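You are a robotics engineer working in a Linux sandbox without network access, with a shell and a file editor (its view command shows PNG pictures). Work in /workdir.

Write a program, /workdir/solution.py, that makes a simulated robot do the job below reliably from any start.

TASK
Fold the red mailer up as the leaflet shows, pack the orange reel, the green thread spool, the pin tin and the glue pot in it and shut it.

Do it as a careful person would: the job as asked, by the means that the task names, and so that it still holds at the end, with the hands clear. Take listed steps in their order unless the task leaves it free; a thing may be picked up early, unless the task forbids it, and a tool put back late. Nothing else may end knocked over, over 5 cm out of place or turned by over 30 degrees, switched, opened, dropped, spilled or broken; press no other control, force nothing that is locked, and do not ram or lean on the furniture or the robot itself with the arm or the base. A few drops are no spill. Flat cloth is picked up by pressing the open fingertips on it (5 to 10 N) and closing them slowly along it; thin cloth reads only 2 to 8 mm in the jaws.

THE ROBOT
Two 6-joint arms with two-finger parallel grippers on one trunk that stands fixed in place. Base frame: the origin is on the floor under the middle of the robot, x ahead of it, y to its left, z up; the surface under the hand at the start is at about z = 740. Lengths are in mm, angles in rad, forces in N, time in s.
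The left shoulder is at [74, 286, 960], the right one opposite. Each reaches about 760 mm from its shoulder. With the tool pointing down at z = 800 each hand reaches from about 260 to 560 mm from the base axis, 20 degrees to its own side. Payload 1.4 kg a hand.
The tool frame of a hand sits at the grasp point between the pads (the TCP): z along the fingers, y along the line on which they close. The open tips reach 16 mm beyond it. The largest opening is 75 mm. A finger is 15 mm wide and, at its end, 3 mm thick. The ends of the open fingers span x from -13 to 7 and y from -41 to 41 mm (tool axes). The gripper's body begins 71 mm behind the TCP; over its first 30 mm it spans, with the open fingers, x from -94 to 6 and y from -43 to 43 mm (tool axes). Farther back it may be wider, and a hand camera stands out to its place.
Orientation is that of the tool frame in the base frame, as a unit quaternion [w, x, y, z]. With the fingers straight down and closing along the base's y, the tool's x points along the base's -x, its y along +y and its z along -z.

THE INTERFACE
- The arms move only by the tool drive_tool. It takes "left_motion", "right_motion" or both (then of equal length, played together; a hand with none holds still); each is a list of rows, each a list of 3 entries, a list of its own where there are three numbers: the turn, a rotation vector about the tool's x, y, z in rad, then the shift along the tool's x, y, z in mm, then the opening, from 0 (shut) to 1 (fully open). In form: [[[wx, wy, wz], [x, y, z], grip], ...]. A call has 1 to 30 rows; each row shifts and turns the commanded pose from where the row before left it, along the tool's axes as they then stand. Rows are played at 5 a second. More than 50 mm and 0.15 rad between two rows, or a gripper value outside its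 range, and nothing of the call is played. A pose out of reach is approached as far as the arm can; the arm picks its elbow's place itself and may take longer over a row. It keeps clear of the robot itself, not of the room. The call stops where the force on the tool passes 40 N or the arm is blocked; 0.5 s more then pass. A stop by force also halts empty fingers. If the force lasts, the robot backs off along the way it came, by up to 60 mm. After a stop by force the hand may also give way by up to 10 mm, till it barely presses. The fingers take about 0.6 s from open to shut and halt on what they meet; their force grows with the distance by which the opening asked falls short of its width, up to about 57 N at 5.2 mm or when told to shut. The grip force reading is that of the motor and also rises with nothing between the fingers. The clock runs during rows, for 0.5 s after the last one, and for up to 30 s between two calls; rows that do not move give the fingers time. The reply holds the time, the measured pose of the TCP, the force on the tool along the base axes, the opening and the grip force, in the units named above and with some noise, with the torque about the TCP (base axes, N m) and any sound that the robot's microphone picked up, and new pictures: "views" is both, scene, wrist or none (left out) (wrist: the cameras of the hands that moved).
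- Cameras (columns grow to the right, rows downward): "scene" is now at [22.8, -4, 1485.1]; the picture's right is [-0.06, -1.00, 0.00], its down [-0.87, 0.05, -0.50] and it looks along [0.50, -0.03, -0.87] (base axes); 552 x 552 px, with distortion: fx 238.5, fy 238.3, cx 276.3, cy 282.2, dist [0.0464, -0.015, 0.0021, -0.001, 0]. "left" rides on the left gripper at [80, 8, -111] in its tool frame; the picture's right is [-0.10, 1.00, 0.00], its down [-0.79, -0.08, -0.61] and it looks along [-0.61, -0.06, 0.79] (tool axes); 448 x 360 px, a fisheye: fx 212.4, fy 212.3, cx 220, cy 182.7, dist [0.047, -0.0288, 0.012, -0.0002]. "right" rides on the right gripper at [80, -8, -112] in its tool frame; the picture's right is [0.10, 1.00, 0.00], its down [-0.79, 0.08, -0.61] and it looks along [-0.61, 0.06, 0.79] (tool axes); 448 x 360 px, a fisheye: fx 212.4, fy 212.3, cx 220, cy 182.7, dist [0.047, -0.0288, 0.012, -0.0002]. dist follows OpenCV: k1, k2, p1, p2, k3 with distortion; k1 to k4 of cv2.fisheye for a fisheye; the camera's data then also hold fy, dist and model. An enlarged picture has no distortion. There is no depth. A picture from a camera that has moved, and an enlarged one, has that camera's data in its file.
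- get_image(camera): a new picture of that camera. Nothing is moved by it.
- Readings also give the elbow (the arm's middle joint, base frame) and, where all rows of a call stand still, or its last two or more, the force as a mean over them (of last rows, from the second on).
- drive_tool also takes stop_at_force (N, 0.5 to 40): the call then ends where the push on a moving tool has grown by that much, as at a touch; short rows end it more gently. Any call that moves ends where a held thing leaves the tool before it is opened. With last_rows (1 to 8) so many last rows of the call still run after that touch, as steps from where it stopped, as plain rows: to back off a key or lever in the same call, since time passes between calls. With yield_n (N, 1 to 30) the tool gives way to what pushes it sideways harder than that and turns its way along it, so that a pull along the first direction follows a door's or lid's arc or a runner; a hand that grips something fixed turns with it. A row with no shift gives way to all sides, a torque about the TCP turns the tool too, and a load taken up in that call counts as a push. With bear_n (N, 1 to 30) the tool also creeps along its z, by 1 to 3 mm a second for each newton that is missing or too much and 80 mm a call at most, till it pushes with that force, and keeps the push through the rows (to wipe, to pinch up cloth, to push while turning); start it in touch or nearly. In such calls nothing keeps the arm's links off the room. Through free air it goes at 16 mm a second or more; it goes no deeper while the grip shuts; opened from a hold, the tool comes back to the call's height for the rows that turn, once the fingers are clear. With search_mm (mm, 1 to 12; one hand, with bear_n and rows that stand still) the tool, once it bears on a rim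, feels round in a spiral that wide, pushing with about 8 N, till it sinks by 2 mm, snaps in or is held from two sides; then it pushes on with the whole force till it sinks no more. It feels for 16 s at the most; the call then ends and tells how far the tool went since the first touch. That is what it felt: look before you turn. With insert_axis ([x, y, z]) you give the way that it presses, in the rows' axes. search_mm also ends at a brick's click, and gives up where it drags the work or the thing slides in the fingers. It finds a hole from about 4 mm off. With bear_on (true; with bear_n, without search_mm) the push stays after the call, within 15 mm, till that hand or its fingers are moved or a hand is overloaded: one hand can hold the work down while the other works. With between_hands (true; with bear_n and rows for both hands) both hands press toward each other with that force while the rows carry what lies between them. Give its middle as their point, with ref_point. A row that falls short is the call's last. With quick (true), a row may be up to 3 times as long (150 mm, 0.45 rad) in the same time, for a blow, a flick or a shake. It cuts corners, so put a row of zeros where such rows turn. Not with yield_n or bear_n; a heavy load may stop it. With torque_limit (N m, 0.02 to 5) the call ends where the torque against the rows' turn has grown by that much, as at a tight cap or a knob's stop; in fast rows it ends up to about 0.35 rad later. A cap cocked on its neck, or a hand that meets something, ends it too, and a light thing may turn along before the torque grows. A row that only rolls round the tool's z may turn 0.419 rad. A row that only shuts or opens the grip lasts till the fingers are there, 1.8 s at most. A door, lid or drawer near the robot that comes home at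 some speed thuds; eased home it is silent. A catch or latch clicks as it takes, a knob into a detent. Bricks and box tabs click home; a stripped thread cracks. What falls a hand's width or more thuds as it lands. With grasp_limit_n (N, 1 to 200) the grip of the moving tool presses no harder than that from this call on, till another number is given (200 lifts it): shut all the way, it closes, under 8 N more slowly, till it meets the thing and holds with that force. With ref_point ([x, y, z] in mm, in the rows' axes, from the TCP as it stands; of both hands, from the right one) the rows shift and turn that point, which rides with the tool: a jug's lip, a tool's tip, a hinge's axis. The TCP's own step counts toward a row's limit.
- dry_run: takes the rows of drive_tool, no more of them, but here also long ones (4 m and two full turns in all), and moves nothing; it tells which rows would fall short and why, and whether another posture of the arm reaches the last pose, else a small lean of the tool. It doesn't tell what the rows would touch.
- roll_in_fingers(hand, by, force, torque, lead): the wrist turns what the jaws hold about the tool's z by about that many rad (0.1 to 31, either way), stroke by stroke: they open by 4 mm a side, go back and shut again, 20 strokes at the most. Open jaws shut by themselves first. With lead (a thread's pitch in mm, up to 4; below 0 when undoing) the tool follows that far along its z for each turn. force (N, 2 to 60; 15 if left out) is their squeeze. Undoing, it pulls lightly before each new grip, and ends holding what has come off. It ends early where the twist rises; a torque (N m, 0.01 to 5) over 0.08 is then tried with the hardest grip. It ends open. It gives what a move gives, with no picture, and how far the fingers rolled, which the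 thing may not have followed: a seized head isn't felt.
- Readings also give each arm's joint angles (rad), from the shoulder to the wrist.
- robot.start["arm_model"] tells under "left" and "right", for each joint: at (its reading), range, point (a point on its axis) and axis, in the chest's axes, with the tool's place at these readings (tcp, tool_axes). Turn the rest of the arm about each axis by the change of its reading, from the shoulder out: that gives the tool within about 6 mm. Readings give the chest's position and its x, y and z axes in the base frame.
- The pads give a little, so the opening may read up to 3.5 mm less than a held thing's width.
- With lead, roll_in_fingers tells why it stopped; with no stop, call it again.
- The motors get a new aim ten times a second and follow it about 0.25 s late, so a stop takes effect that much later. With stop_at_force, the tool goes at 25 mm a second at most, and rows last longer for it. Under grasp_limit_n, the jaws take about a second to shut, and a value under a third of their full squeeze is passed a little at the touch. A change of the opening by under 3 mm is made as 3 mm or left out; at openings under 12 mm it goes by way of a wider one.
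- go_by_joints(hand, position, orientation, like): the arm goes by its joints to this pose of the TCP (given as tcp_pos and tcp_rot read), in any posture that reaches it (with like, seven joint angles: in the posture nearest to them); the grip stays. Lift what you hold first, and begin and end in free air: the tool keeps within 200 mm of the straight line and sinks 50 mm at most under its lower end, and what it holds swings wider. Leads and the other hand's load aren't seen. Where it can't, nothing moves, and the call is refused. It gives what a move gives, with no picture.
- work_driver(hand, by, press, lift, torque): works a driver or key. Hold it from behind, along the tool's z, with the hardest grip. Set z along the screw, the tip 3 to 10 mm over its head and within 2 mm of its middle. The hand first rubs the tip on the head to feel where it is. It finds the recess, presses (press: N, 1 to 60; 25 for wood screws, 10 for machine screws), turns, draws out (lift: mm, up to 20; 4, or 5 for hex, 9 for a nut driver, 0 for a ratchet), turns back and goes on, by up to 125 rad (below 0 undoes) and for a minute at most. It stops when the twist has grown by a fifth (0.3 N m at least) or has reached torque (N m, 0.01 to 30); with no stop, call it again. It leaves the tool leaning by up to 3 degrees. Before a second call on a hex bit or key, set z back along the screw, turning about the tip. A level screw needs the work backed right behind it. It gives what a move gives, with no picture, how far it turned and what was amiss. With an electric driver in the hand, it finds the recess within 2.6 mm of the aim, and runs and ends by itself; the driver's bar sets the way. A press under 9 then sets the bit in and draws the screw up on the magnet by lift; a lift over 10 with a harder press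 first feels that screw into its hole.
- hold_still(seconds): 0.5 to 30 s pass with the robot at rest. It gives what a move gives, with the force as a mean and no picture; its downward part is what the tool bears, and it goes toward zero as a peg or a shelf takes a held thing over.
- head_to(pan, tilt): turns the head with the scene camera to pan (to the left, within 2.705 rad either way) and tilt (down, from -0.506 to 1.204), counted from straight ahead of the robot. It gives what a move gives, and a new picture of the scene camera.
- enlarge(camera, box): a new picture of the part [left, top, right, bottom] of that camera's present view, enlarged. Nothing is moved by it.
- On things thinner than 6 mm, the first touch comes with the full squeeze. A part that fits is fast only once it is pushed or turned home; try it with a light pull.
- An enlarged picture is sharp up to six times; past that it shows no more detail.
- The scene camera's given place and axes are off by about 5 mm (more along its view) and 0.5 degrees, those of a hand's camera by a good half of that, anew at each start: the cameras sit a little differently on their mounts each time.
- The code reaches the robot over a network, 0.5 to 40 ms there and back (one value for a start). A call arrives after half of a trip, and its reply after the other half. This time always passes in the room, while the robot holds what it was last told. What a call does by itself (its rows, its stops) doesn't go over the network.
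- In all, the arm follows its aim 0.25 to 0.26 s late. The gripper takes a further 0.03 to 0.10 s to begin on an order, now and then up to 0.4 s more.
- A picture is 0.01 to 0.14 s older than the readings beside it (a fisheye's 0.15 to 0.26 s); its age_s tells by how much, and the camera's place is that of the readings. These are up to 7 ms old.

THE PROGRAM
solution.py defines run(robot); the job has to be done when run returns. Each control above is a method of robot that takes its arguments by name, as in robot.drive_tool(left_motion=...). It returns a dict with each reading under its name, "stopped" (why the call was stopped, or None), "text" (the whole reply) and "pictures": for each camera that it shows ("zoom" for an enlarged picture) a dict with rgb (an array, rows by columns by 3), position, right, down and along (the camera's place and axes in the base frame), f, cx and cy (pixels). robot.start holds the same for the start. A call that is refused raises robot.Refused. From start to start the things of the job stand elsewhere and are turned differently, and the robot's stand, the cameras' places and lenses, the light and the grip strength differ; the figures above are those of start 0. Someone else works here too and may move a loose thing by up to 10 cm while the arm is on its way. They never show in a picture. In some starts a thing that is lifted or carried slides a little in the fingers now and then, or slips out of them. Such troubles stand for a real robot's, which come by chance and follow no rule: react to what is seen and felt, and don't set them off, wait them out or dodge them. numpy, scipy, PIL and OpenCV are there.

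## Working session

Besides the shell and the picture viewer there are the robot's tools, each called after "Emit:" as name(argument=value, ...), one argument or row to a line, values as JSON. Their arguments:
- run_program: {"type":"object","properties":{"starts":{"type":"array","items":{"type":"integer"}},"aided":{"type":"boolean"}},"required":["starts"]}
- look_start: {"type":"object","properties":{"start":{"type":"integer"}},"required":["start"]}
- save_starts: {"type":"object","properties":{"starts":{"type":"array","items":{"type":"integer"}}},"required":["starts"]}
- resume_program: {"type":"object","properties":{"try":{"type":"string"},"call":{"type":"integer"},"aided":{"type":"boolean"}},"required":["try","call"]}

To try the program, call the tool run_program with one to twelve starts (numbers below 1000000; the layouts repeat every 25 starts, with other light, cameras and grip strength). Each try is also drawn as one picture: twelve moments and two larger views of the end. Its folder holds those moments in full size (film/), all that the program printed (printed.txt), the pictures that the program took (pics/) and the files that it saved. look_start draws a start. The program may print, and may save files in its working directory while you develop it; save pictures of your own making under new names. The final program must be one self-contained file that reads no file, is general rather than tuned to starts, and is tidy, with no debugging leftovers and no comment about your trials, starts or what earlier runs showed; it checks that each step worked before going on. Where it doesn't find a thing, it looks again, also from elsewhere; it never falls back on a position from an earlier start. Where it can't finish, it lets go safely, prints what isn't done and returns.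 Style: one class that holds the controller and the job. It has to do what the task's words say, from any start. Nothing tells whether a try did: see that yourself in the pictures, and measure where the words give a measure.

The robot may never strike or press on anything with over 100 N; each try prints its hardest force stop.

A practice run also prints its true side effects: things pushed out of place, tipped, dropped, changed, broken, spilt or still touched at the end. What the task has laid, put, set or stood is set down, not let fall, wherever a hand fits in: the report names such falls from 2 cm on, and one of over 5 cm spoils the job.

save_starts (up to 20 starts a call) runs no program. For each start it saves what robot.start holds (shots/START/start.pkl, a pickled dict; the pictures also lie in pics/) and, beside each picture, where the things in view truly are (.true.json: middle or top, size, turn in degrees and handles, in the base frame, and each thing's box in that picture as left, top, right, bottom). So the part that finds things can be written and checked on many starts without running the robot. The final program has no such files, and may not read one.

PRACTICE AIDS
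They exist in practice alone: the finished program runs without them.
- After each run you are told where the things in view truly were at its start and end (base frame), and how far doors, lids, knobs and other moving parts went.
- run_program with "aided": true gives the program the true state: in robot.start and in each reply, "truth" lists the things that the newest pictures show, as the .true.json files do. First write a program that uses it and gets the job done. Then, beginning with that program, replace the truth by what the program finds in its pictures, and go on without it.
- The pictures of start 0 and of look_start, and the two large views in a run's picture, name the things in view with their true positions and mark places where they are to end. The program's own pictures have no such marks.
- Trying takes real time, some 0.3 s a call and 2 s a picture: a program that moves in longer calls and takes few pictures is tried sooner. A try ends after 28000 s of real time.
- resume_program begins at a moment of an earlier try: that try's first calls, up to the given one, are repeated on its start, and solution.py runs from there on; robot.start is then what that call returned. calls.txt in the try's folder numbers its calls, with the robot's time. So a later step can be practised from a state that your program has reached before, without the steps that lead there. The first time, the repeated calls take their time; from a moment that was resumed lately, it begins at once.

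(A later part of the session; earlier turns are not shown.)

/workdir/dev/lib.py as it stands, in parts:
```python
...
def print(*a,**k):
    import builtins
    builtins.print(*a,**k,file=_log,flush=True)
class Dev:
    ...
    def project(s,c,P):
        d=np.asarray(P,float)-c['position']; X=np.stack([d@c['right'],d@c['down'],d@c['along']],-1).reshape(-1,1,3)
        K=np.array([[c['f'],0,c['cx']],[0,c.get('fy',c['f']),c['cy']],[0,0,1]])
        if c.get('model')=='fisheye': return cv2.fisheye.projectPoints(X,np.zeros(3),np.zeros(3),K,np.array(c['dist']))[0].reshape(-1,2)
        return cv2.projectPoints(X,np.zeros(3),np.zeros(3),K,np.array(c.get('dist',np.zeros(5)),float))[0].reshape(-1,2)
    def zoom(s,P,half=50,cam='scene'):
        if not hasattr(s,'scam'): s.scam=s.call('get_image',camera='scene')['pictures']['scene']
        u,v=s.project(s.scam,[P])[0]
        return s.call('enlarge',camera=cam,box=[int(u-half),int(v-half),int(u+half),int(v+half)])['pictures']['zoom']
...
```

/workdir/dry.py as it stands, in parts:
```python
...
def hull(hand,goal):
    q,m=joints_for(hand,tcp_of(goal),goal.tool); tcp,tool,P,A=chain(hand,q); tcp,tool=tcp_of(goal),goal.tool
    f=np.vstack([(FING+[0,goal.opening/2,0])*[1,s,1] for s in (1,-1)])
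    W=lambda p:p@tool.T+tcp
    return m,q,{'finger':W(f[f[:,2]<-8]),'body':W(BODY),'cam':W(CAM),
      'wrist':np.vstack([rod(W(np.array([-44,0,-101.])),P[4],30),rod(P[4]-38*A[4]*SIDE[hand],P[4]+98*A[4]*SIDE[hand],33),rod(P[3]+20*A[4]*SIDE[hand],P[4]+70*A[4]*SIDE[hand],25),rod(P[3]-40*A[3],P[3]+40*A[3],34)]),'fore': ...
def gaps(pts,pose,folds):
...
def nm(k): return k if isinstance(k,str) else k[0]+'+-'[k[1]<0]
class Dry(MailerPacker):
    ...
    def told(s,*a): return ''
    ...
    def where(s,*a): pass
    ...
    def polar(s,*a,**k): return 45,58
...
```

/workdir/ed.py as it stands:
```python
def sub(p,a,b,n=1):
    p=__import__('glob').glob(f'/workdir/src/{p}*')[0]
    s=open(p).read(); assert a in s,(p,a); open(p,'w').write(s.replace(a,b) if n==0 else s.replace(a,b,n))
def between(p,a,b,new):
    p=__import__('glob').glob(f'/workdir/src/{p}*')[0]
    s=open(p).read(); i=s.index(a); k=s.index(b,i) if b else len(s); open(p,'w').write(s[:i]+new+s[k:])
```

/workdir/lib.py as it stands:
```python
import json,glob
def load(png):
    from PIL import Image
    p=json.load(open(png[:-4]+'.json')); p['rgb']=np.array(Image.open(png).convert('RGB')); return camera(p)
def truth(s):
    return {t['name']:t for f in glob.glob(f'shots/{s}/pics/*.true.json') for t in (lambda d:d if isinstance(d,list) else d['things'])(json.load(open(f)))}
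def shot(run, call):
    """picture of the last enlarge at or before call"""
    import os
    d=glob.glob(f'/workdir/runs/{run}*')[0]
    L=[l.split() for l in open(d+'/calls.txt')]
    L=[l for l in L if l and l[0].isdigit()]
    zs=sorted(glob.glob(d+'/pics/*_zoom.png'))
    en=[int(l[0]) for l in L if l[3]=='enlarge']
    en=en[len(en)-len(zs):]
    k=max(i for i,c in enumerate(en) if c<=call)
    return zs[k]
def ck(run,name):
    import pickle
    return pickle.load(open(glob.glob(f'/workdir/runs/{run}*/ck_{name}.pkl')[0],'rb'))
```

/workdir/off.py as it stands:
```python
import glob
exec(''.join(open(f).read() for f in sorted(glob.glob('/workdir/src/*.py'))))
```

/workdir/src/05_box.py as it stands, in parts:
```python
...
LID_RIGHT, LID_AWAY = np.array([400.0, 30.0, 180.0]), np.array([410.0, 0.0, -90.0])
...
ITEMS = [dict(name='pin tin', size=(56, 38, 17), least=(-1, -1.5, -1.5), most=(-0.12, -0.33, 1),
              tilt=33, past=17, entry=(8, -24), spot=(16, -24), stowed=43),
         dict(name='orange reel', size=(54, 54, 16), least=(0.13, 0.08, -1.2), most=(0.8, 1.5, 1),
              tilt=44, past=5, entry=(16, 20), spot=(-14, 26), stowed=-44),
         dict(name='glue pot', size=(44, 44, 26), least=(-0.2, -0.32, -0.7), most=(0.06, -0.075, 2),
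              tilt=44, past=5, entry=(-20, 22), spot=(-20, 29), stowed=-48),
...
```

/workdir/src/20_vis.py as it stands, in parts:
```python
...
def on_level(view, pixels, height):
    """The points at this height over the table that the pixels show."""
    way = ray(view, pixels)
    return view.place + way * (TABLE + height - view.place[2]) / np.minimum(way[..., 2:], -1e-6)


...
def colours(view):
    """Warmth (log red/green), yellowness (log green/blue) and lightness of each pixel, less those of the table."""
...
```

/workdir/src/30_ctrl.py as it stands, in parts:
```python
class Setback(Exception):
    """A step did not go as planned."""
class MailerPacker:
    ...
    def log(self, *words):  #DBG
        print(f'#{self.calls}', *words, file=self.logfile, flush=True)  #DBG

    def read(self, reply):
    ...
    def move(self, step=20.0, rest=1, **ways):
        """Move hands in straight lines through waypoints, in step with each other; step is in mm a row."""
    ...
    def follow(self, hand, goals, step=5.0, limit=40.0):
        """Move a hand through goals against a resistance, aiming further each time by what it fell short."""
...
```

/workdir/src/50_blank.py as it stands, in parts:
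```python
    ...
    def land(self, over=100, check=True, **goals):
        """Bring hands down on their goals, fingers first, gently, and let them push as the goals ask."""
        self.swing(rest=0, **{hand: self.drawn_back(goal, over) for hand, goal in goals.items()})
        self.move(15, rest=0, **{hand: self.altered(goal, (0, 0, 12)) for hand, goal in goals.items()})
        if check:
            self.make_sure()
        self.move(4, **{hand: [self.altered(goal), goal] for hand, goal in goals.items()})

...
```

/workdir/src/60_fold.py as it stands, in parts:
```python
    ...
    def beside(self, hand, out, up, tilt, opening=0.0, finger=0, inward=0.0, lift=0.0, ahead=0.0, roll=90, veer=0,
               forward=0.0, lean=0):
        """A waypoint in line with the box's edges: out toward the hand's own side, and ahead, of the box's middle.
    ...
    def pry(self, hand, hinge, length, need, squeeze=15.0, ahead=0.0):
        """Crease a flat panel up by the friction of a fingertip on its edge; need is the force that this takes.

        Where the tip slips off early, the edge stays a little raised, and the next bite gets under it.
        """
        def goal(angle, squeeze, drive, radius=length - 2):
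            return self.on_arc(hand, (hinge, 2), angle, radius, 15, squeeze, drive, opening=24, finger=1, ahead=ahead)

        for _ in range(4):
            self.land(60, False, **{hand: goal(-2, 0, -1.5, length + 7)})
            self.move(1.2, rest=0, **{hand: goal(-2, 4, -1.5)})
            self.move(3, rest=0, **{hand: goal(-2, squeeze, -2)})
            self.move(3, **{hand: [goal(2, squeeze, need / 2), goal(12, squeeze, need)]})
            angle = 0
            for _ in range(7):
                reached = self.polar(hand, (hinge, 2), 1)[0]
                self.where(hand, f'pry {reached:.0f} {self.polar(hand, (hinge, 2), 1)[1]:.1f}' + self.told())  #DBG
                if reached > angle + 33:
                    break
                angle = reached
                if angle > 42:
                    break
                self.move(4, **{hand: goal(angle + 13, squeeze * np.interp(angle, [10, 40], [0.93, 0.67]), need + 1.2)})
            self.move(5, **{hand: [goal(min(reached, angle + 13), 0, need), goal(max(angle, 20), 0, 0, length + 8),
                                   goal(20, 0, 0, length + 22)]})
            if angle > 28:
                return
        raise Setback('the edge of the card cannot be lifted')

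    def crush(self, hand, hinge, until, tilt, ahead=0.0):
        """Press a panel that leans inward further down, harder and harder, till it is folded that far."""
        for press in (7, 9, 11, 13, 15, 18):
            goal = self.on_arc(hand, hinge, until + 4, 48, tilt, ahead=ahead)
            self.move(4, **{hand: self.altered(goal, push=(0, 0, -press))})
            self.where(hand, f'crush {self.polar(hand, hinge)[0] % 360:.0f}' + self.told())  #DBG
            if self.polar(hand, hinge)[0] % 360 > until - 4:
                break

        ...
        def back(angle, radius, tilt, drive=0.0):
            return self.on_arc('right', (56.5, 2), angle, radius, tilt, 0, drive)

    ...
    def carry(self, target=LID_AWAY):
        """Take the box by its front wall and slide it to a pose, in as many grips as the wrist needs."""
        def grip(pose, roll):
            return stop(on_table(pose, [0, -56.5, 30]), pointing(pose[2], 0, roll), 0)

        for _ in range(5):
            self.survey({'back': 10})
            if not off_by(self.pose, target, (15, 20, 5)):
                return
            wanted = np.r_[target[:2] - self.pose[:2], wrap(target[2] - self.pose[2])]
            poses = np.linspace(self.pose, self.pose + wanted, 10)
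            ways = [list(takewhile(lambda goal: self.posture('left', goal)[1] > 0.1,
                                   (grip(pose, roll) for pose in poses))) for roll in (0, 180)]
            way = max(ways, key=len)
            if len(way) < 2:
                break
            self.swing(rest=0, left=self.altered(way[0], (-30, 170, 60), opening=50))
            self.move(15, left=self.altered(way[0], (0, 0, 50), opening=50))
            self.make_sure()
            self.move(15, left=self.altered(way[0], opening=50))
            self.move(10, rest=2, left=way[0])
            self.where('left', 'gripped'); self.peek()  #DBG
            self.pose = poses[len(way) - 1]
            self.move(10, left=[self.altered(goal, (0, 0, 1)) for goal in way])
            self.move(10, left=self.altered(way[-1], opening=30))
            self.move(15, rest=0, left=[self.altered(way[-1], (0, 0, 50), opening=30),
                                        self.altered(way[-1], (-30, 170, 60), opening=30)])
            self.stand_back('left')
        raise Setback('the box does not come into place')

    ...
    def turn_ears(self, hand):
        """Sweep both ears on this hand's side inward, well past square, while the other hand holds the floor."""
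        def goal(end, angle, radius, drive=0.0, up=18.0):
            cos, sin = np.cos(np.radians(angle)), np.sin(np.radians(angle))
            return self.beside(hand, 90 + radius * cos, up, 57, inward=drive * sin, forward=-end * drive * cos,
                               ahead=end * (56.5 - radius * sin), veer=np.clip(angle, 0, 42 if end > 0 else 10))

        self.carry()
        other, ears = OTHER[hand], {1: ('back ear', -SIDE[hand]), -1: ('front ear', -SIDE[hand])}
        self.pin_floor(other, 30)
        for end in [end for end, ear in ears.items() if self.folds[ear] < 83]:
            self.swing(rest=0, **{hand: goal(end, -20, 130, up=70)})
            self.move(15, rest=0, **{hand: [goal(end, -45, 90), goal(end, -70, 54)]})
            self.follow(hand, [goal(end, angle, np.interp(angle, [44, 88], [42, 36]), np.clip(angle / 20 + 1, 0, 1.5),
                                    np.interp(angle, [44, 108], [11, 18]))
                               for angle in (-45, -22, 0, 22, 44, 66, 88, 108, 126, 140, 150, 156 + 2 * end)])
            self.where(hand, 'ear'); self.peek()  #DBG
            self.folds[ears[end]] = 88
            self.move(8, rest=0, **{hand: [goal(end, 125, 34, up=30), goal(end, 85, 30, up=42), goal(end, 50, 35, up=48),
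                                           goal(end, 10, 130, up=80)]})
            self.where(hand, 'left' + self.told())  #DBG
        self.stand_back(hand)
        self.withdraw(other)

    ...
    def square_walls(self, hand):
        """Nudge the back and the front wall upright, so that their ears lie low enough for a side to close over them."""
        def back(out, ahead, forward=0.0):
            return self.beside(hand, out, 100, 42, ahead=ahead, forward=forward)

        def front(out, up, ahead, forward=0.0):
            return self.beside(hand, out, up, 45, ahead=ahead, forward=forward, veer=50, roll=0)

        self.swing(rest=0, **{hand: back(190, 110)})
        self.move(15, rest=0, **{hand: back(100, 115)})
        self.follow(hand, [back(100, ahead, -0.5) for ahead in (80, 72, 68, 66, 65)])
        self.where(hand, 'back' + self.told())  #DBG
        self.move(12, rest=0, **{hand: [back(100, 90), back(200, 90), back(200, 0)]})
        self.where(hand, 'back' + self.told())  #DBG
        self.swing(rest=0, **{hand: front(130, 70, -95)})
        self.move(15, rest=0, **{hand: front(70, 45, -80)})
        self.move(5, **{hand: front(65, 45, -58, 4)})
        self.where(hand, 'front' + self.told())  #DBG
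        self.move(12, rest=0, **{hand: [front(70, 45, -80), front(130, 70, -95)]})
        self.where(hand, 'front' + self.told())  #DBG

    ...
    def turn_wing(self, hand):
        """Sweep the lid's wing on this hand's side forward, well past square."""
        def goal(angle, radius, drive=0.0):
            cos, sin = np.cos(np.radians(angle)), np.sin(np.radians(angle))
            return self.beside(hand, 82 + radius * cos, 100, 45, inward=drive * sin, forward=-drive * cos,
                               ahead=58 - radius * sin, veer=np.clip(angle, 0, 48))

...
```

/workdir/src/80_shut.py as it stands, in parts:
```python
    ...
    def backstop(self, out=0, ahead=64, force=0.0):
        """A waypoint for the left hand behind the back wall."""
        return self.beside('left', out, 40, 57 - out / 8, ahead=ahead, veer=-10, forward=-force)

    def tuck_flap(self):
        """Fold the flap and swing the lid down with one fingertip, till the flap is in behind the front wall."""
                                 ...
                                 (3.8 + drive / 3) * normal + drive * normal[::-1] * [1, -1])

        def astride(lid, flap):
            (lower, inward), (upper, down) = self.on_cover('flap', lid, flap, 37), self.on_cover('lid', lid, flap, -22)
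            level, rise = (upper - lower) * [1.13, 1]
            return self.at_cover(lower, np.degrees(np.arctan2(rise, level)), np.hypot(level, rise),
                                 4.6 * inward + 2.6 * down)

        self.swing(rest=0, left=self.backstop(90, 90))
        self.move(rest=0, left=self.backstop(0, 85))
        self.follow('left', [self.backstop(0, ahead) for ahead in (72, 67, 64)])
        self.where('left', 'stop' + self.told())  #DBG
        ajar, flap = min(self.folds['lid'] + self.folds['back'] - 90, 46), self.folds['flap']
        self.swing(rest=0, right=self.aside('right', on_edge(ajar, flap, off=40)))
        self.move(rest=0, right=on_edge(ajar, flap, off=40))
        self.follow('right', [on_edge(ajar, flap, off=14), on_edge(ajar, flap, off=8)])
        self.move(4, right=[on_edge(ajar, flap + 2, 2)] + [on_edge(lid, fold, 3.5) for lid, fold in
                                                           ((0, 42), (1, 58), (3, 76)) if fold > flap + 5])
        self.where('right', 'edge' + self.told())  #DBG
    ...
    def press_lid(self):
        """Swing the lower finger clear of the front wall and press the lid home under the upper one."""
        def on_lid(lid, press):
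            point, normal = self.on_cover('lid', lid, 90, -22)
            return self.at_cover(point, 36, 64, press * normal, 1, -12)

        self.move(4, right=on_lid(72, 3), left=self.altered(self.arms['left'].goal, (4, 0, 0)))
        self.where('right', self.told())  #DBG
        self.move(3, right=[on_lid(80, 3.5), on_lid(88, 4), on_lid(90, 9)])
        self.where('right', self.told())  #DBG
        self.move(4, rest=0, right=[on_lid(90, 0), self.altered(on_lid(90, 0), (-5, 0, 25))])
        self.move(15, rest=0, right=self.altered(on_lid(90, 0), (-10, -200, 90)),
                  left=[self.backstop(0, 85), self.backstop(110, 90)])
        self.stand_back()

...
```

View /workdir/pics/m1.png

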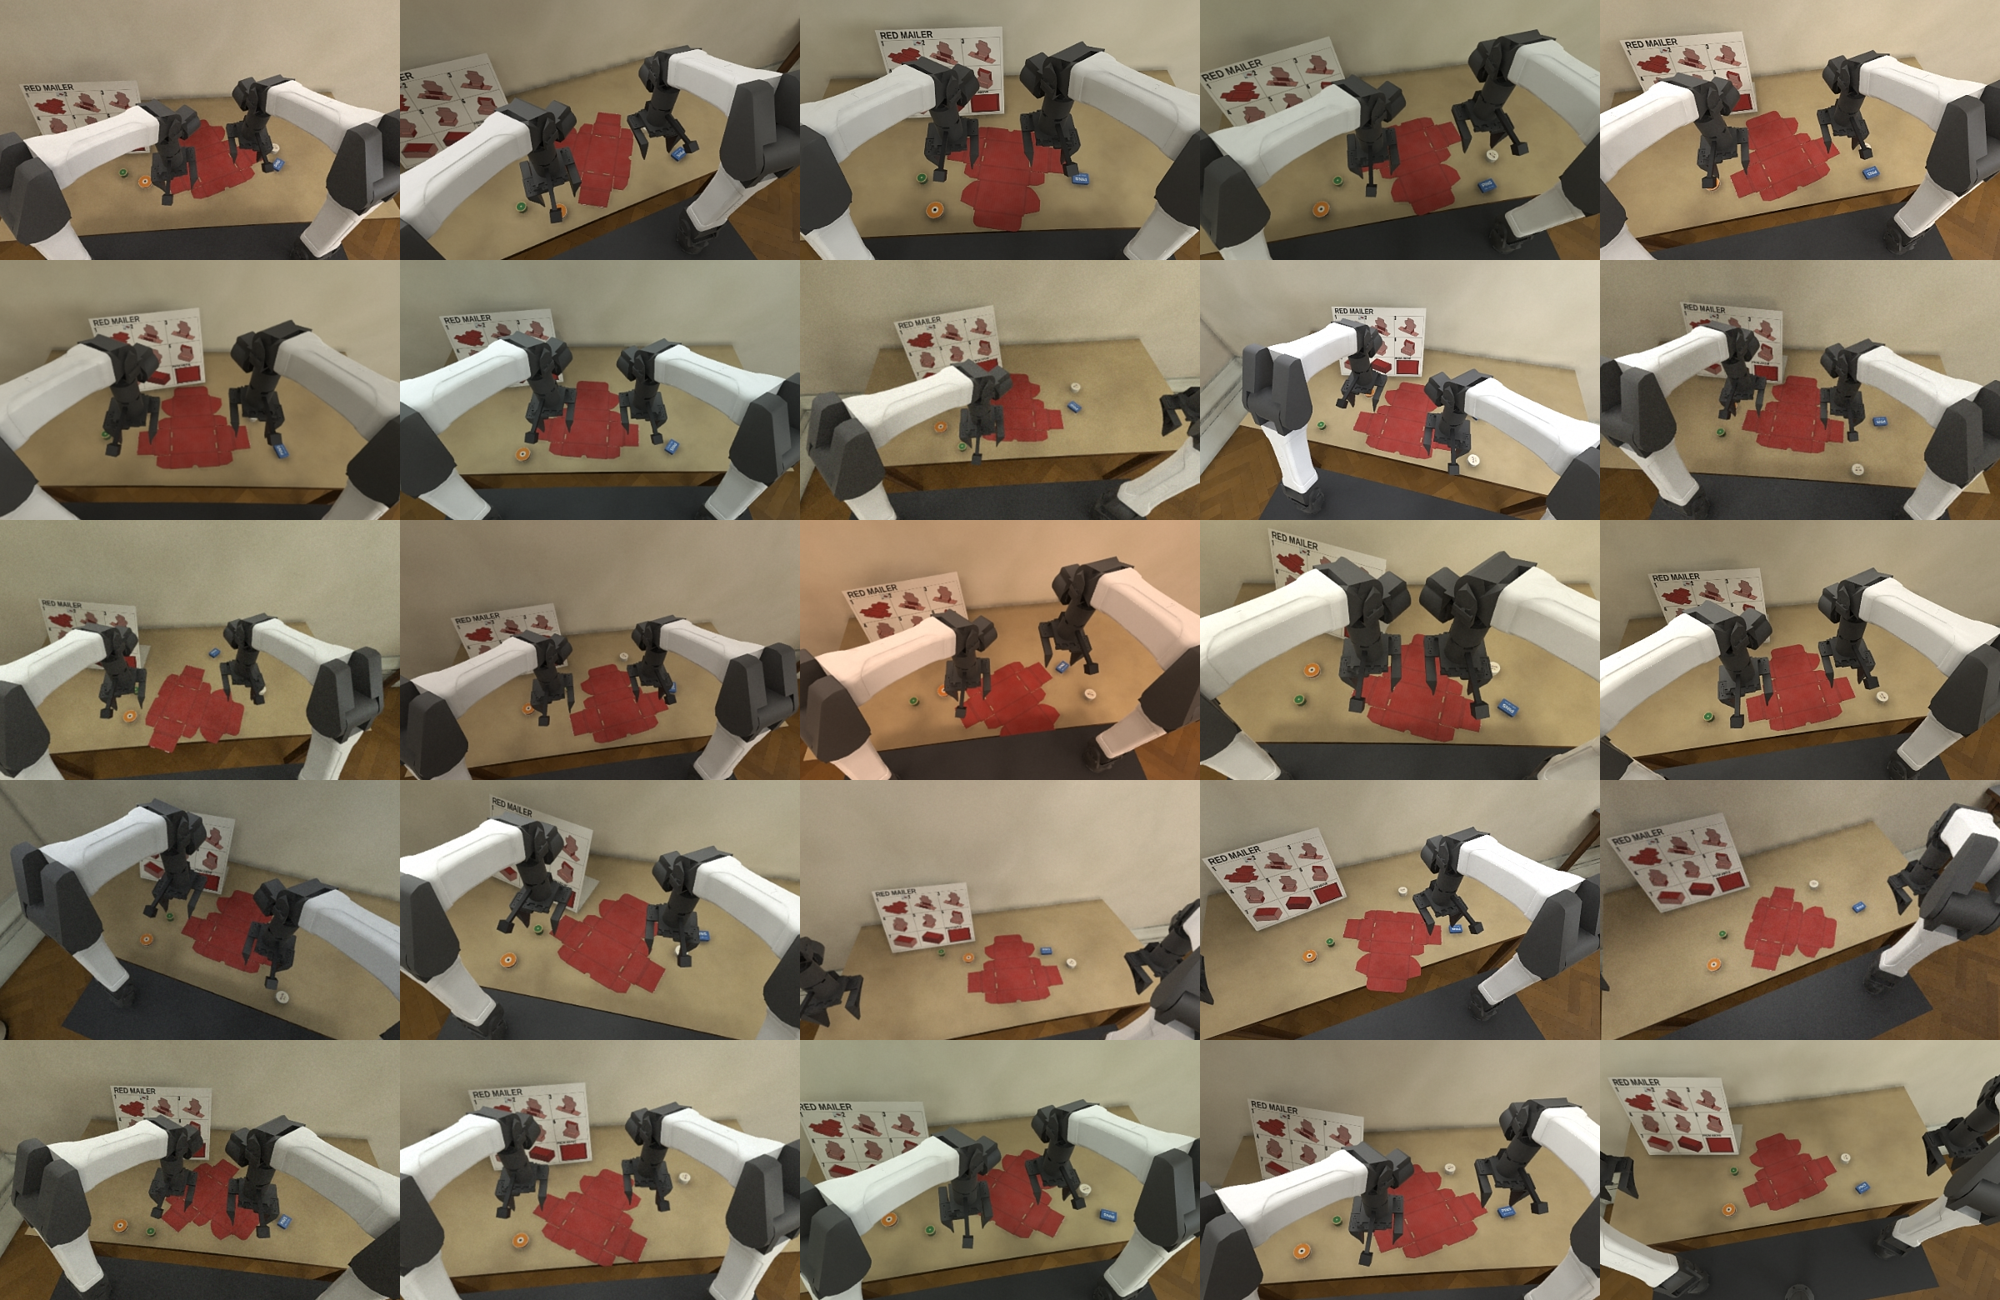

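```bash
cd /workdir && python3 - <<'E'
exec(open('ed.py').read())
between('60',"        for _ in range(4):\n            self.land(60, False, **{hand: goal(-2, 0, -1.5","    def crush",'''        for _ in range(5):
            self.land(60, False, **{hand: goal(-2, 0, -1.5, length + 7)})
            self.move(1.2, rest=0, **{hand: goal(-2, 4, -1.5)})
            self.move(3, rest=0, **{hand: goal(-2, squeeze, -2)})
            self.move(3, **{hand: [goal(2, squeeze, need / 2), goal(12, squeeze, need)]})
            angle, bite = 0, squeeze
            for _ in range(7):
                reached, radius = self.polar(hand, (hinge, 2), 1)
                self.where(hand, f'pry {reached:.0f} {radius:.1f}' + self.told())  #DBG
                slipped = reached > 90 or radius < length - 10 and reached < 55
                if slipped:
                    break
                angle, bite = reached, bite * (0.55 if reached > angle + 14.5 else 0.91)
                if angle > 39:
                    break
                self.move(4, **{hand: goal(angle + 13, bite, need + 1.2)})
            self.move(5, **{hand: [goal(angle + 13 * slipped, 0, need), goal(max(angle, 20), 0, 0, length + 8),
                                   goal(20, 0, 0, length + 22)]})
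            if angle > 28:
                return
        raise Setback('the edge of the card cannot be lifted')

''')
sub('60','''            self.follow(hand, [goal(end, angle, np.interp(angle, [44, 88], [42, 36]), np.clip(angle / 20 + 1, 0, 1.5),
                                    np.interp(angle, [44, 108], [11, 18]))
                               for angle in (-45, -22, 0, 22, 44, 66, 88, 108, 126, 140, 150, 156 + 2 * end)])
''','''            angles = np.array([-45, -22, 0, 22, 44, 66, 88, 108, 126, 140, 150, 156 + 2 * end])
            lows = np.interp(angles, [44, 100], [end < 0, 0])
            self.follow(hand, [goal(end, angle, 36 + 6 * low, np.clip(angle / 20 + 1, 0, 1.5), 19.5 + 1.5 * end - 7 * low)
                               for angle, low in zip(angles, lows)])
''')
E
cat > /tmp/d.py <<'E'
exec(open('/workdir/dry.py').read())
def leaf(pts):
    sel=(pts[:,1]>150)&(pts[:,2]<1010)
    return ((550+0.51*(pts[sel,2]-740)-pts[sel,0])*0.89).min() if sel.any() else 999
class D(Dry):
    def survey(s,*a,**k): return True
    def make_sure(s,*a): pass
    def play(s,paths,rest=1,**o):
        w={}
        for goals in zip(*paths.values()):
            for h,g in zip(paths,goals):
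                s.arms[h].goal=g
                if h=='left':
                    for k,p in hull(h,g)[2].items(): w[k]=min(w.get(k,999),round(leaf(p)))
        fr=[f for f in inspect.stack()[1:] if f.function not in ('move','swing','play','land','rise','stand_back','follow')][0]
        if w and min(w.values())<40: print(fr.function,fr.lineno,inspect.stack()[1].function,{k:v for k,v in w.items() if v<40})
j=D(LID_AWAY,front=88,back=88,flap=25,ear=-25)
j.turn_ears('left'); j.folds['front']=80; j.square_walls('left'); j.turn_wing('left'); j.tuck_flap(); j.press_lid()
E
python3 /tmp/d.py
```

```text
turn_ears 1198 swing {'finger': 7, 'body': -12, 'wrist': -31}
turn_ears 1199 move {'finger': -34, 'body': -53, 'wrist': -71}
turn_ears 1202 move {'finger': -19, 'body': -37, 'wrist': -52}
turn_ears 1202 move {'finger': 5, 'body': -14, 'wrist': -30}
turn_ears 1202 move {'finger': 16, 'body': -3, 'wrist': -19}
turn_ears 1202 move {'finger': 28, 'body': 10, 'wrist': -3}
square_walls 1225 swing {'finger': 20, 'body': 5, 'wrist': -8}
square_walls 1226 move {'finger': 15, 'body': 0, 'wrist': -9}
square_walls 1227 move {'finger': 20, 'body': 5, 'wrist': -4}
square_walls 1227 move {'body': 35, 'wrist': 26}
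square_walls 1227 move {'wrist': 34}
square_walls 1227 move {'wrist': 35}
square_walls 1227 move {'wrist': 36}
square_walls 1229 move {'finger': 37, 'body': 23, 'wrist': 10}
turn_wing 1309 swing {'finger': 32, 'body': 16, 'wrist': 2}
turn_wing 1310 move {'finger': 30, 'body': 15, 'wrist': 2}
turn_wing 1311 move {'body': 26, 'wrist': 16}
turn_wing 1311 move {'wrist': 31}
tuck_flap 1599 swing {'finger': 3, 'body': -20, 'wrist': -40}
tuck_flap 1600 move {'finger': 38, 'body': -20, 'wrist': -44}
tuck_flap 1601 move {'wrist': -17}
tuck_flap 1601 move {'wrist': 1}
tuck_flap 1601 move {'wrist': 4}
tuck_flap 1615 move {'wrist': 4}
tuck_flap 1615 move {'wrist': 4}
tuck_flap 1615 move {'wrist': 4}
tuck_flap 1615 move {'wrist': 4}
tuck_flap 1615 move {'wrist': 4}
tuck_flap 1615 move {'wrist': 4}
tuck_flap 1615 move {'wrist': 4}
tuck_flap 1615 move {'wrist': 4}
tuck_flap 1615 move {'wrist': 4}
tuck_flap 1615 move {'wrist': 4}
press_lid 1627 move {'wrist': 0}
press_lid 1632 move {'finger': 2, 'body': -20, 'wrist': -44}
press_lid 1634 swing {'finger': -10, 'body': -14, 'wrist': -30}
```

```bash
cd /workdir && python3 - <<'E'
exec(open('/workdir/lib.py').read())
C={0:(20,82,137,81),2:(877,31,1003,27),4:(1622,35,1745,33),5:(89,316,199,308),6:(440,315,551,310),7:(895,321,992,306),8:(1331,307,1426,308),9:(1680,303,1783,309),10:(38,599,137,605),11:(452,614,554,603),12:(843,593,959,573),13:(1270,529,1385,556),14:(1649,573,1759,569),16:(490,795,593,830),17:(872,889,965,883),18:(1203,860,1318,828),19:(1604,848,1719,815),20:(111,1086,212,1088),21:(469,1089,585,1083),23:(1247,1099,1364,1103),24:(1607,1077,1720,1084),1:(487,55)*2,3:(1327,35)*2,15:(235,820)*2,22:(922,1101)*2}
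for s in sorted(C):
    v=load(f'shots/{s}/pics/000_scene.png'); c=np.array(C[s],float).reshape(2,2)
    p=on_level(v,np.c_[36+1.2*(c[:,0]%400),80+1.2*(c[:,1]%260)],265)
    print(s,p[:,:2].round(),np.linalg.norm(p[0]-p[1]).round())
E
```

```text
Traceback (most recent call last):
  File "<stdin>", line 4, in <module>
  File "<string>", line 4, in load
NameError: name 'np' is not defined. Did you mean: 'p'?
```

```bash
cd /workdir && python3 - <<'E'
exec(open('/workdir/off.py').read());exec(open('/workdir/lib.py').read())
C={0:(20,82,137,81),2:(877,31,1003,27),4:(1622,35,1745,33),5:(89,316,199,308),6:(440,315,551,310),7:(895,321,992,306),8:(1331,307,1426,308),9:(1680,303,1783,309),10:(38,599,137,605),11:(452,614,554,603),12:(843,593,959,573),13:(1270,529,1385,556),14:(1649,573,1759,569),16:(490,795,593,830),17:(872,889,965,883),18:(1203,860,1318,828),19:(1604,848,1719,815),20:(111,1086,212,1088),21:(469,1089,585,1083),23:(1247,1099,1364,1103),24:(1607,1077,1720,1084),1:(487,55)*2,3:(1327,35)*2,15:(235,820)*2,22:(922,1101)*2}
for s in sorted(C):
    v=load(f'shots/{s}/pics/000_scene.png'); c=np.array(C[s],float).reshape(2,2)
    p=on_level(v,np.c_[36+1.2*(c[:,0]%400),80+1.2*(c[:,1]%260)],265)
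    print(s,p[:,:2].round().tolist(),np.linalg.norm(p[0]-p[1]).round())
E
```

```text
0 [[693.0, 602.0], [682.0, 191.0]] 411.0
1 [[830.0, 35.0], [830.0, 35.0]] 0.0
2 [[796.0, 374.0], [810.0, -37.0]] 411.0
3 [[788.0, 112.0], [788.0, 112.0]] 0.0
4 [[928.0, 463.0], [863.0, 27.0]] 441.0
5 [[806.0, 436.0], [874.0, 23.0]] 419.0
6 [[796.0, 611.0], [835.0, 190.0]] 422.0
7 [[801.0, 370.0], [888.0, -21.0]] 401.0
8 [[829.0, 510.0], [917.0, 105.0]] 415.0
9 [[801.0, 537.0], [798.0, 125.0]] 411.0
10 [[882.0, 620.0], [814.0, 201.0]] 425.0
11 [[797.0, 507.0], [831.0, 93.0]] 415.0
12 [[708.0, 472.0], [782.0, 60.0]] 418.0
13 [[819.0, 436.0], [698.0, 57.0]] 398.0
14 [[878.0, 452.0], [855.0, 37.0]] 416.0
15 [[817.0, 178.0], [817.0, 178.0]] 0.0
16 [[782.0, 561.0], [678.0, 174.0]] 400.0
17 [[882.0, 421.0], [863.0, 4.0]] 417.0
18 [[836.0, 424.0], [906.0, 18.0]] 412.0
19 [[840.0, 397.0], [885.0, -22.0]] 421.0
20 [[854.0, 486.0], [894.0, 57.0]] 431.0
21 [[847.0, 407.0], [861.0, -11.0]] 419.0
22 [[738.0, 136.0], [738.0, 136.0]] 0.0
23 [[798.0, 466.0], [757.0, 72.0]] 397.0
24 [[825.0, 562.0], [723.0, 161.0]] 414.0
```

```bash
cd /workdir && cat > /tmp/d.py <<'E'
exec(open('/workdir/dry.py').read())
def board(TL,TR):
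    TL,TR=np.array([*TL,1005.]),np.array([*TR,1005.]); u=(TL-TR)/np.linalg.norm(TL-TR); back=np.array([u[1],-u[0],0])
    low=TR-130*back-[0,0,265]
    return cKDTree((np.linspace(low,TR,60)[:,None]+np.linspace(0,415,84)[:,None]*u).reshape(-1,3))
BOARDS=[board((693,602),(682,191)),board((819,436),(698,57)),board((782,561),(678,174)),board((708,472),(782,60))]
def leaf(pts): return min(b.query(pts)[0].min() for b in BOARDS)
class D(Dry):
    def survey(s,*a,**k): return True
    def make_sure(s,*a): pass
    def play(s,paths,rest=1,**o):
        w={}
        for goals in zip(*paths.values()):
            for h,g in zip(paths,goals):
                s.arms[h].goal=g
                m,q,parts=hull(h,g)
                if m<0.1: w['m']=min(w.get('m',9),round(m,2))
                for k,p in parts.items():
                    if h=='left' and leaf(p)<25: w['L'+k]=min(w.get('L'+k,999),round(leaf(p)))
                    if k!='finger':
                        for n,d in gaps(p,s.pose,s.folds).items():
                            if d<12: w[f'{h[0]}.{k}/{nm(n)}']=min(w.get(f'{h[0]}.{k}/{nm(n)}',99),round(d))
        fr=[f for f in inspect.stack()[1:] if f.function not in ('move','swing','play','land','rise','stand_back','follow')][0]
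        if w: print(fr.function,fr.lineno,inspect.stack()[1].function,w)
if __name__=='__main__':
  j=D(LID_AWAY,front=88,back=88,flap=25,ear=-25)
  j.turn_ears('left'); j.folds['front']=80; j.square_walls('left')
  j=D(LID_AWAY,front=90,back=90,flap=25,ear=90,outer=90,top=90,inner=90)
  j.turn_wing('left'); j.folds['wing',1]=88; j.tuck_flap(); j.folds.update(lid=90,flap=90); j.press_lid()
E
python3 - <<'E'
exec(open('ed.py').read())
sub('60',"veer=np.clip(angle, 0, 42 if end > 0 else 10))","veer=np.clip(angle, *((35, 42) if end > 0 else (0, 10))))")
sub('60',"return self.beside(hand, out, 100, 42, ahead=ahead, forward=forward)","return self.beside(hand, out, 100, 34, ahead=ahead, forward=forward)")
sub('60',"back(190, 110)","back(190, 95)")
sub('60',"back(100, 115)","back(100, 100)")
sub('60',"veer=np.clip(angle, 0, 48))","veer=np.clip(angle, 12, 48))")
E
python3 /tmp/d.py
```

```text
pin_floor 1181 move {'r.wrist/flap': 11}
pin_floor 1182 move {'r.wrist/flap': 10}
pin_floor 1183 move {'r.wrist/flap': 11}
turn_ears 1199 move {'Lfinger': 17, 'Lbody': 15}
turn_ears 1202 move {'l.body/wing-': 11}
turn_ears 1202 move {'l.body/wing-': 7}
turn_ears 1206 move {'l.body/wing-': 12}
turn_ears 1202 move {'l.body/wing-': 7}
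turn_ears 1202 move {'l.body/wing-': 6}
turn_ears 1202 move {'l.body/wing-': 10}
turn_ears 1206 move {'l.body/wing-': 5}
withdraw 928 move {'r.wrist/flap': 10}
square_walls 1225 swing {'Lwrist': 14}
square_walls 1226 move {'Lbody': 18, 'Lwrist': 9}
square_walls 1227 move {'Lbody': 22, 'Lwrist': 13}
square_walls 1229 move {'Lwrist': 17}
square_walls 1231 swing {'m': np.float64(0.09)}
square_walls 1235 move {'m': np.float64(0.09)}
pin_floor 1181 move {'r.wrist/flap': 3}
pin_floor 1182 move {'r.wrist/flap': 3}
pin_floor 1183 move {'r.wrist/flap': 4}
turn_wing 1311 move {'l.body/flap': 8}
turn_wing 1311 move {'l.body/flap': 6}
turn_wing 1315 move {'l.body/flap': 11}
withdraw 928 move {'r.wrist/flap': 3}
tuck_flap 1599 swing {'Lwrist': 1, 'Lfinger': 10, 'Lbody': 1}
tuck_flap 1600 move {'Lbody': 1, 'Lwrist': 1, 'Lfinger': 18}
tuck_flap 1601 move {'Lbody': 2, 'Lwrist': 1}
tuck_flap 1601 move {'Lbody': 12, 'l.body/lid': 12, 'l.cam/wing-': 12, 'Lwrist': 2}
tuck_flap 1601 move {'Lbody': 15, 'l.body/lid': 9, 'l.cam/wing-': 11, 'Lwrist': 3}
tuck_flap 1615 move {'Lbody': 15, 'l.body/lid': 9, 'l.cam/wing-': 11, 'Lwrist': 3}
tuck_flap 1615 move {'Lbody': 15, 'l.body/lid': 9, 'l.cam/wing-': 11, 'Lwrist': 3}
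tuck_flap 1615 move {'Lbody': 15, 'l.body/lid': 9, 'l.cam/wing-': 11, 'Lwrist': 3}
tuck_flap 1615 move {'Lbody': 15, 'l.body/lid': 9, 'l.cam/wing-': 11, 'Lwrist': 3}
tuck_flap 1615 move {'Lbody': 15, 'l.body/lid': 9, 'l.cam/wing-': 11, 'Lwrist': 3}
tuck_flap 1615 move {'Lbody': 15, 'l.body/lid': 9, 'l.cam/wing-': 11, 'Lwrist': 3}
tuck_flap 1615 move {'Lbody': 15, 'l.body/lid': 9, 'l.cam/wing-': 11, 'Lwrist': 3}
tuck_flap 1615 move {'Lbody': 15, 'l.body/lid': 9, 'l.cam/wing-': 11, 'Lwrist': 3}
tuck_flap 1615 move {'Lbody': 15, 'l.body/lid': 9, 'l.cam/wing-': 11, 'Lwrist': 3}
tuck_flap 1615 move {'Lbody': 15, 'l.body/lid': 9, 'l.cam/wing-': 11, 'Lwrist': 3}
press_lid 1627 move {'Lbody': 12, 'l.body/wing-': 11, 'Lwrist': 2}
press_lid 1632 move {'Lbody': 1, 'Lwrist': 0, 'Lfinger': 19}
press_lid 1634 swing {'Lfinger': 2, 'Lbody': 1, 'Lwrist': 0}
```

```bash
cd /workdir && cat > /tmp/e.py <<'E'
__name__='x'
exec(open('/tmp/d.py').read())
j=D(LID_AWAY,front=90,back=90,flap=25,ear=90,outer=90,top=90,inner=90,wing=88)
res=[]
for tilt,veer,roll,out,lean in itertools.product((25,35,45,57,65),(-25,-15,-10,-5,0),(-120,-90,-60,0,60,90,120,150,180),(0,20),(0,)):
    g=j.beside('left',out,40,tilt,ahead=64,veer=veer,roll=roll)
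    m,q,parts=hull('left',g)
    if m<0.12: continue
    L=min(leaf(p) for p in parts.values())
    G=min((d,k+'/'+nm(n)) for k,p in parts.items() if k not in('finger','fore') for n,d in gaps(p,j.pose,j.folds).items())
    f=parts['finger']; f=f[np.linalg.norm(f-g.point,axis=1)>30]
    F=(f[:,0]-410-58).min()
    res.append((round(min(L,G[0]+4,F+14),1),round(L),round(G[0]),G[1],round(F),round(m,2),(tilt,veer,roll,out)))
for r in sorted(res,reverse=True)[:14]: print(r)
for dy in (0,-30,-60,-90):
  for dx in (0,-15):
    j.pose=LID_AWAY+[dx,dy,0]; print(dx,dy,[round(min(leaf(p) for p in hull('left',j.backstop(o,a))[2].values())) for o,a in((0,64),(0,76),(60,76),(110,76))])
E
python3 /tmp/e.py
```

```text
(np.float64(9.5), 16, 6, 'cam/wing-', -3, np.float64(0.6), (45, -10, 120, 20))
(np.float64(9.5), 16, 5, 'body/lid', 2, np.float64(0.51), (45, -10, 90, 20))
(np.float64(9.3), 15, 5, 'body/lid', 1, np.float64(0.44), (65, -5, 90, 0))
(np.float64(8.4), 12, 4, 'cam/wing-', 2, np.float64(0.31), (35, -15, 120, 20))
(np.float64(8.3), 20, 4, 'body/lid', 1, np.float64(0.58), (57, -5, 90, 0))
(np.float64(8.3), 12, 4, 'body/lid', 1, np.float64(0.57), (57, -5, 90, 20))
(np.float64(8.0), 13, 4, 'body/lid', 2, np.float64(0.21), (35, -15, 90, 20))
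(np.float64(7.1), 7, 9, 'body/lid', 3, np.float64(0.55), (57, -10, 90, 20))
(np.float64(6.7), 29, 3, 'body/lid', 0, np.float64(0.75), (45, -5, 90, 20))
(np.float64(6.7), 25, 3, 'body/lid', 0, np.float64(0.69), (45, -5, 90, 0))
(np.float64(6.6), 22, 3, 'body/lid', 1, np.float64(0.41), (35, -10, 90, 20))
(np.float64(6.1), 23, 2, 'body/lid', -4, np.float64(0.53), (35, -10, 120, 20))
(np.float64(5.7), 11, 2, 'body/wing-', -6, np.float64(0.41), (65, -10, 60, 20))
(np.float64(5.3), 32, 1, 'body/lid', 0, np.float64(0.61), (35, -5, 90, 20))
0 0 [3, 1, 1, 1]
-15 0 [16, 6, 2, 1]
0 -30 [2, 2, 5, 2]
-15 -30 [11, 2, 18, 2]
0 -60 [6, 2, 2, 9]
-15 -60 [19, 9, 11, 14]
0 -90 [34, 27, 2, 7]
-15 -90 [44, 36, 8, 20]
```

```bash
cd /workdir && python3 - <<'E'
exec(open('ed.py').read())
sub('80',"57 - out / 8, ahead=ahead, veer=-10,","55 - out / 12, ahead=ahead, veer=out / 7 - 5,")
sub('80',"left=self.backstop(90, 90))","left=self.backstop(150, 80))")
sub('80',"self.move(rest=0, left=self.backstop(0, 85))","self.move(rest=0, left=self.backstop(0, 76))")
sub('80',"(72, 67, 64)","(71, 67, 64)")
sub('80',"left=[self.backstop(0, 85), self.backstop(110, 90)])","left=[self.backstop(0, 76), self.backstop(170, 76)])")
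E
python3 /tmp/d.py | tail -22 | uniq -f2; python3 - <<'E'
exec(open('/workdir/off.py').read());exec(open('/workdir/lib.py').read())
print(open('runs/074_start20/log.txt').read()[-1500:])
print(sorted(glob.glob('runs/074_start20/pics/*zoom.png'))[-14:])
E
```

```text
pin_floor 1182 move {'r.wrist/flap': 3}
pin_floor 1183 move {'r.wrist/flap': 4}
turn_wing 1311 move {'l.body/flap': 8}
turn_wing 1311 move {'l.body/flap': 6}
turn_wing 1315 move {'l.body/flap': 11}
withdraw 928 move {'r.wrist/flap': 3}
tuck_flap 1600 move {'Lbody': 11, 'Lwrist': 2, 'l.cam/wing-': 4}
tuck_flap 1601 move {'Lbody': 15, 'l.body/lid': 11, 'l.cam/wing-': 3, 'Lwrist': 15}
tuck_flap 1601 move {'Lbody': 19, 'l.body/back': 11, 'l.body/lid': 7, 'l.body/wing-': 12, 'l.body/outer-': 11, 'l.cam/wing-': 5, 'Lwrist': 18}
tuck_flap 1601 move {'Lbody': 22, 'l.body/back': 8, 'l.body/lid': 4, 'l.body/back ear-': 9, 'l.body/wing-': 9, 'l.body/outer-': 8, 'l.body/top-': 12, 'l.body/inner-': 12, 'l.cam/wing-': 8, 'Lwrist': 21}
press_lid 1627 move {'Lbody': 18, 'l.body/back': 9, 'l.body/lid': 10, 'l.body/back ear-': 10, 'l.body/wing-': 8, 'l.body/outer-': 9, 'Lwrist': 17}
press_lid 1632 move {'Lbody': 11, 'l.body/wing-': 11, 'Lwrist': 3}
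46.0 t0 
#67 == failed | true [521.0, 46.0] 146.0 t0 
#68 table edge 250.0 y -750.0 745.0
#68 lane (-380, 330)
#69 spot pin tin 0.92 (array([ 409.7, -301.8]), 'err', array([ 5.7, -0.8]), 0.0)
#70 spot orange reel 0.83 (array([316. , 358.2]), 'err', array([3. , 0.2]), '')
#71 spot glue pot 0.92 (array([ 554.2, -244.7]), 'err', array([ 5.2, -0.7]), '')
#72 spot green thread spool 0.45 (array([305.3, 232.5]), 'err', array([7.3, 3.5]), '')
#73 spot green thread spool 0.0 None
#74 spot green thread spool 0.32 (array([304.8, 229.4]), 'err', array([6.8, 0.4]), '')
#75 spot green thread spool 0.0 None
#76 spot green thread spool 0.0 None
#76 == SETBACK the green thread spool is not to be seen
#77 == | true [521.0, 46.0] 146.0 t0 
#77 == failed | true [521.0, 46.0] 146.0 t0 
#78 table edge 250.0 y -750.0 745.0
#78 lane (-380, 330)
#79 spot pin tin 0.92 (array([ 409.8, -301.6]), 'err', array([ 5.8, -0.6]), 0.0)
#80 spot orange reel 0.83 (array([316.1, 358.2]), 'err', array([3.1, 0.2]), '')
#81 spot glue pot 0.92 (array([ 554.2, -244.9]), 'err', array([ 5.2, -0.9]), '')
#82 spot green thread spool 0.45 (array([305.3, 232.5]), 'err', array([7.3, 3.5]), '')
#83 spot green thread spool 0.0 None
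#84 spot green thread spool 0.32 (array([304.7, 229.3]), 'err', array([6.7, 0.3]), '')
#85 spot green thread spool 0.0 None
#86 spot green thread spool 0.0 None
#86 == SETBACK the green thread spool is not to be seen
#87 == | true [521.0, 46.0] 146.0 t0 
#87 == failed | true [521.0, 46.0] 146.0 t0 

['runs/074_start20/pics/084_zoom.png', 'runs/074_start20/pics/085_zoom.png', 'runs/074_start20/pics/086_zoom.png', 'runs/074_start20/pics/087_zoom.png', 'runs/074_start20/pics/088_zoom.png', 'runs/074_start20/pics/090_zoom.png', 'runs/074_start20/pics/091_zoom.png', 'runs/074_start20/pics/092_zoom.png', 'runs/074_start20/pics/093_zoom.png', 'runs/074_start20/pics/094_zoom.png', 'runs/074_start20/pics/095_zoom.png', 'runs/074_start20/pics/096_zoom.png', 'runs/074_start20/pics/097_zoom.png', 'runs/074_start20/pics/098_zoom.png']
```

```bash
cd /workdir && sed -i 's/self.backstop(0, 76)/self.backstop(0, 73)/g; s/self.backstop(170, 76)/self.backstop(170, 74)/; s/(71, 67, 64)/(69, 66, 64)/' src/80_shut.py && python3 - <<'E'
exec(open('/workdir/off.py').read());exec(open('/workdir/lib.py').read())
from PIL import Image
it=SimpleNamespace(**ITEMS[3])
tiles=[]
for run,call,c in (('074_start20',72,(298,229)),):
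    v=colours(load(shot(run,call)))
    u=project(v,[*c,753]).astype(int); sl=np.s_[u[1]-30:u[1]+30,u[0]-30:u[0]+30]
    m=cv2.inRange(v.tones,it.least,it.most)
    tiles+=[v.rgb[sl],np.dstack([m[sl]]*3)]+[np.dstack([np.clip(128+v.tones[sl][...,k]*s,0,255).astype('u1')]*3) for k,s in((0,200),(1,200),(2,50))]
    print(np.round(v.tones[u[1]-20:u[1]+22:3,u[0]+2],2).tolist())
Image.fromarray(np.hstack(tiles)).resize((1500,300),0).save('pics/m1.png')
E
```

```text
[[-0.7799999713897705, 0.15000000596046448, -0.10000000149011612], [-0.800000011920929, 0.1599999964237213, -0.09000000357627869], [-0.8199999928474426, 0.1599999964237213, -0.11999999731779099], [-0.7599999904632568, 0.17000000178813934, -0.14000000059604645], [-0.36000001430511475, 0.1899999976158142, -0.07999999821186066], [-0.03999999910593033, 0.009999999776482582, 0.2800000011920929], [-0.009999999776482582, 0.10000000149011612, -0.36000001430511475], [-0.33000001311302185, -0.03999999910593033, -0.5899999737739563], [-0.27000001072883606, -0.029999999329447746, -0.7699999809265137], [-0.009999999776482582, -0.029999999329447746, -0.18000000715255737], [0.0, 0.019999999552965164, -0.27000001072883606], [-0.0, -0.029999999329447746, -0.17000000178813934], [-0.019999999552965164, -0.029999999329447746, -0.03999999910593033], [-0.009999999776482582, -0.0, -0.009999999776482582]]
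```

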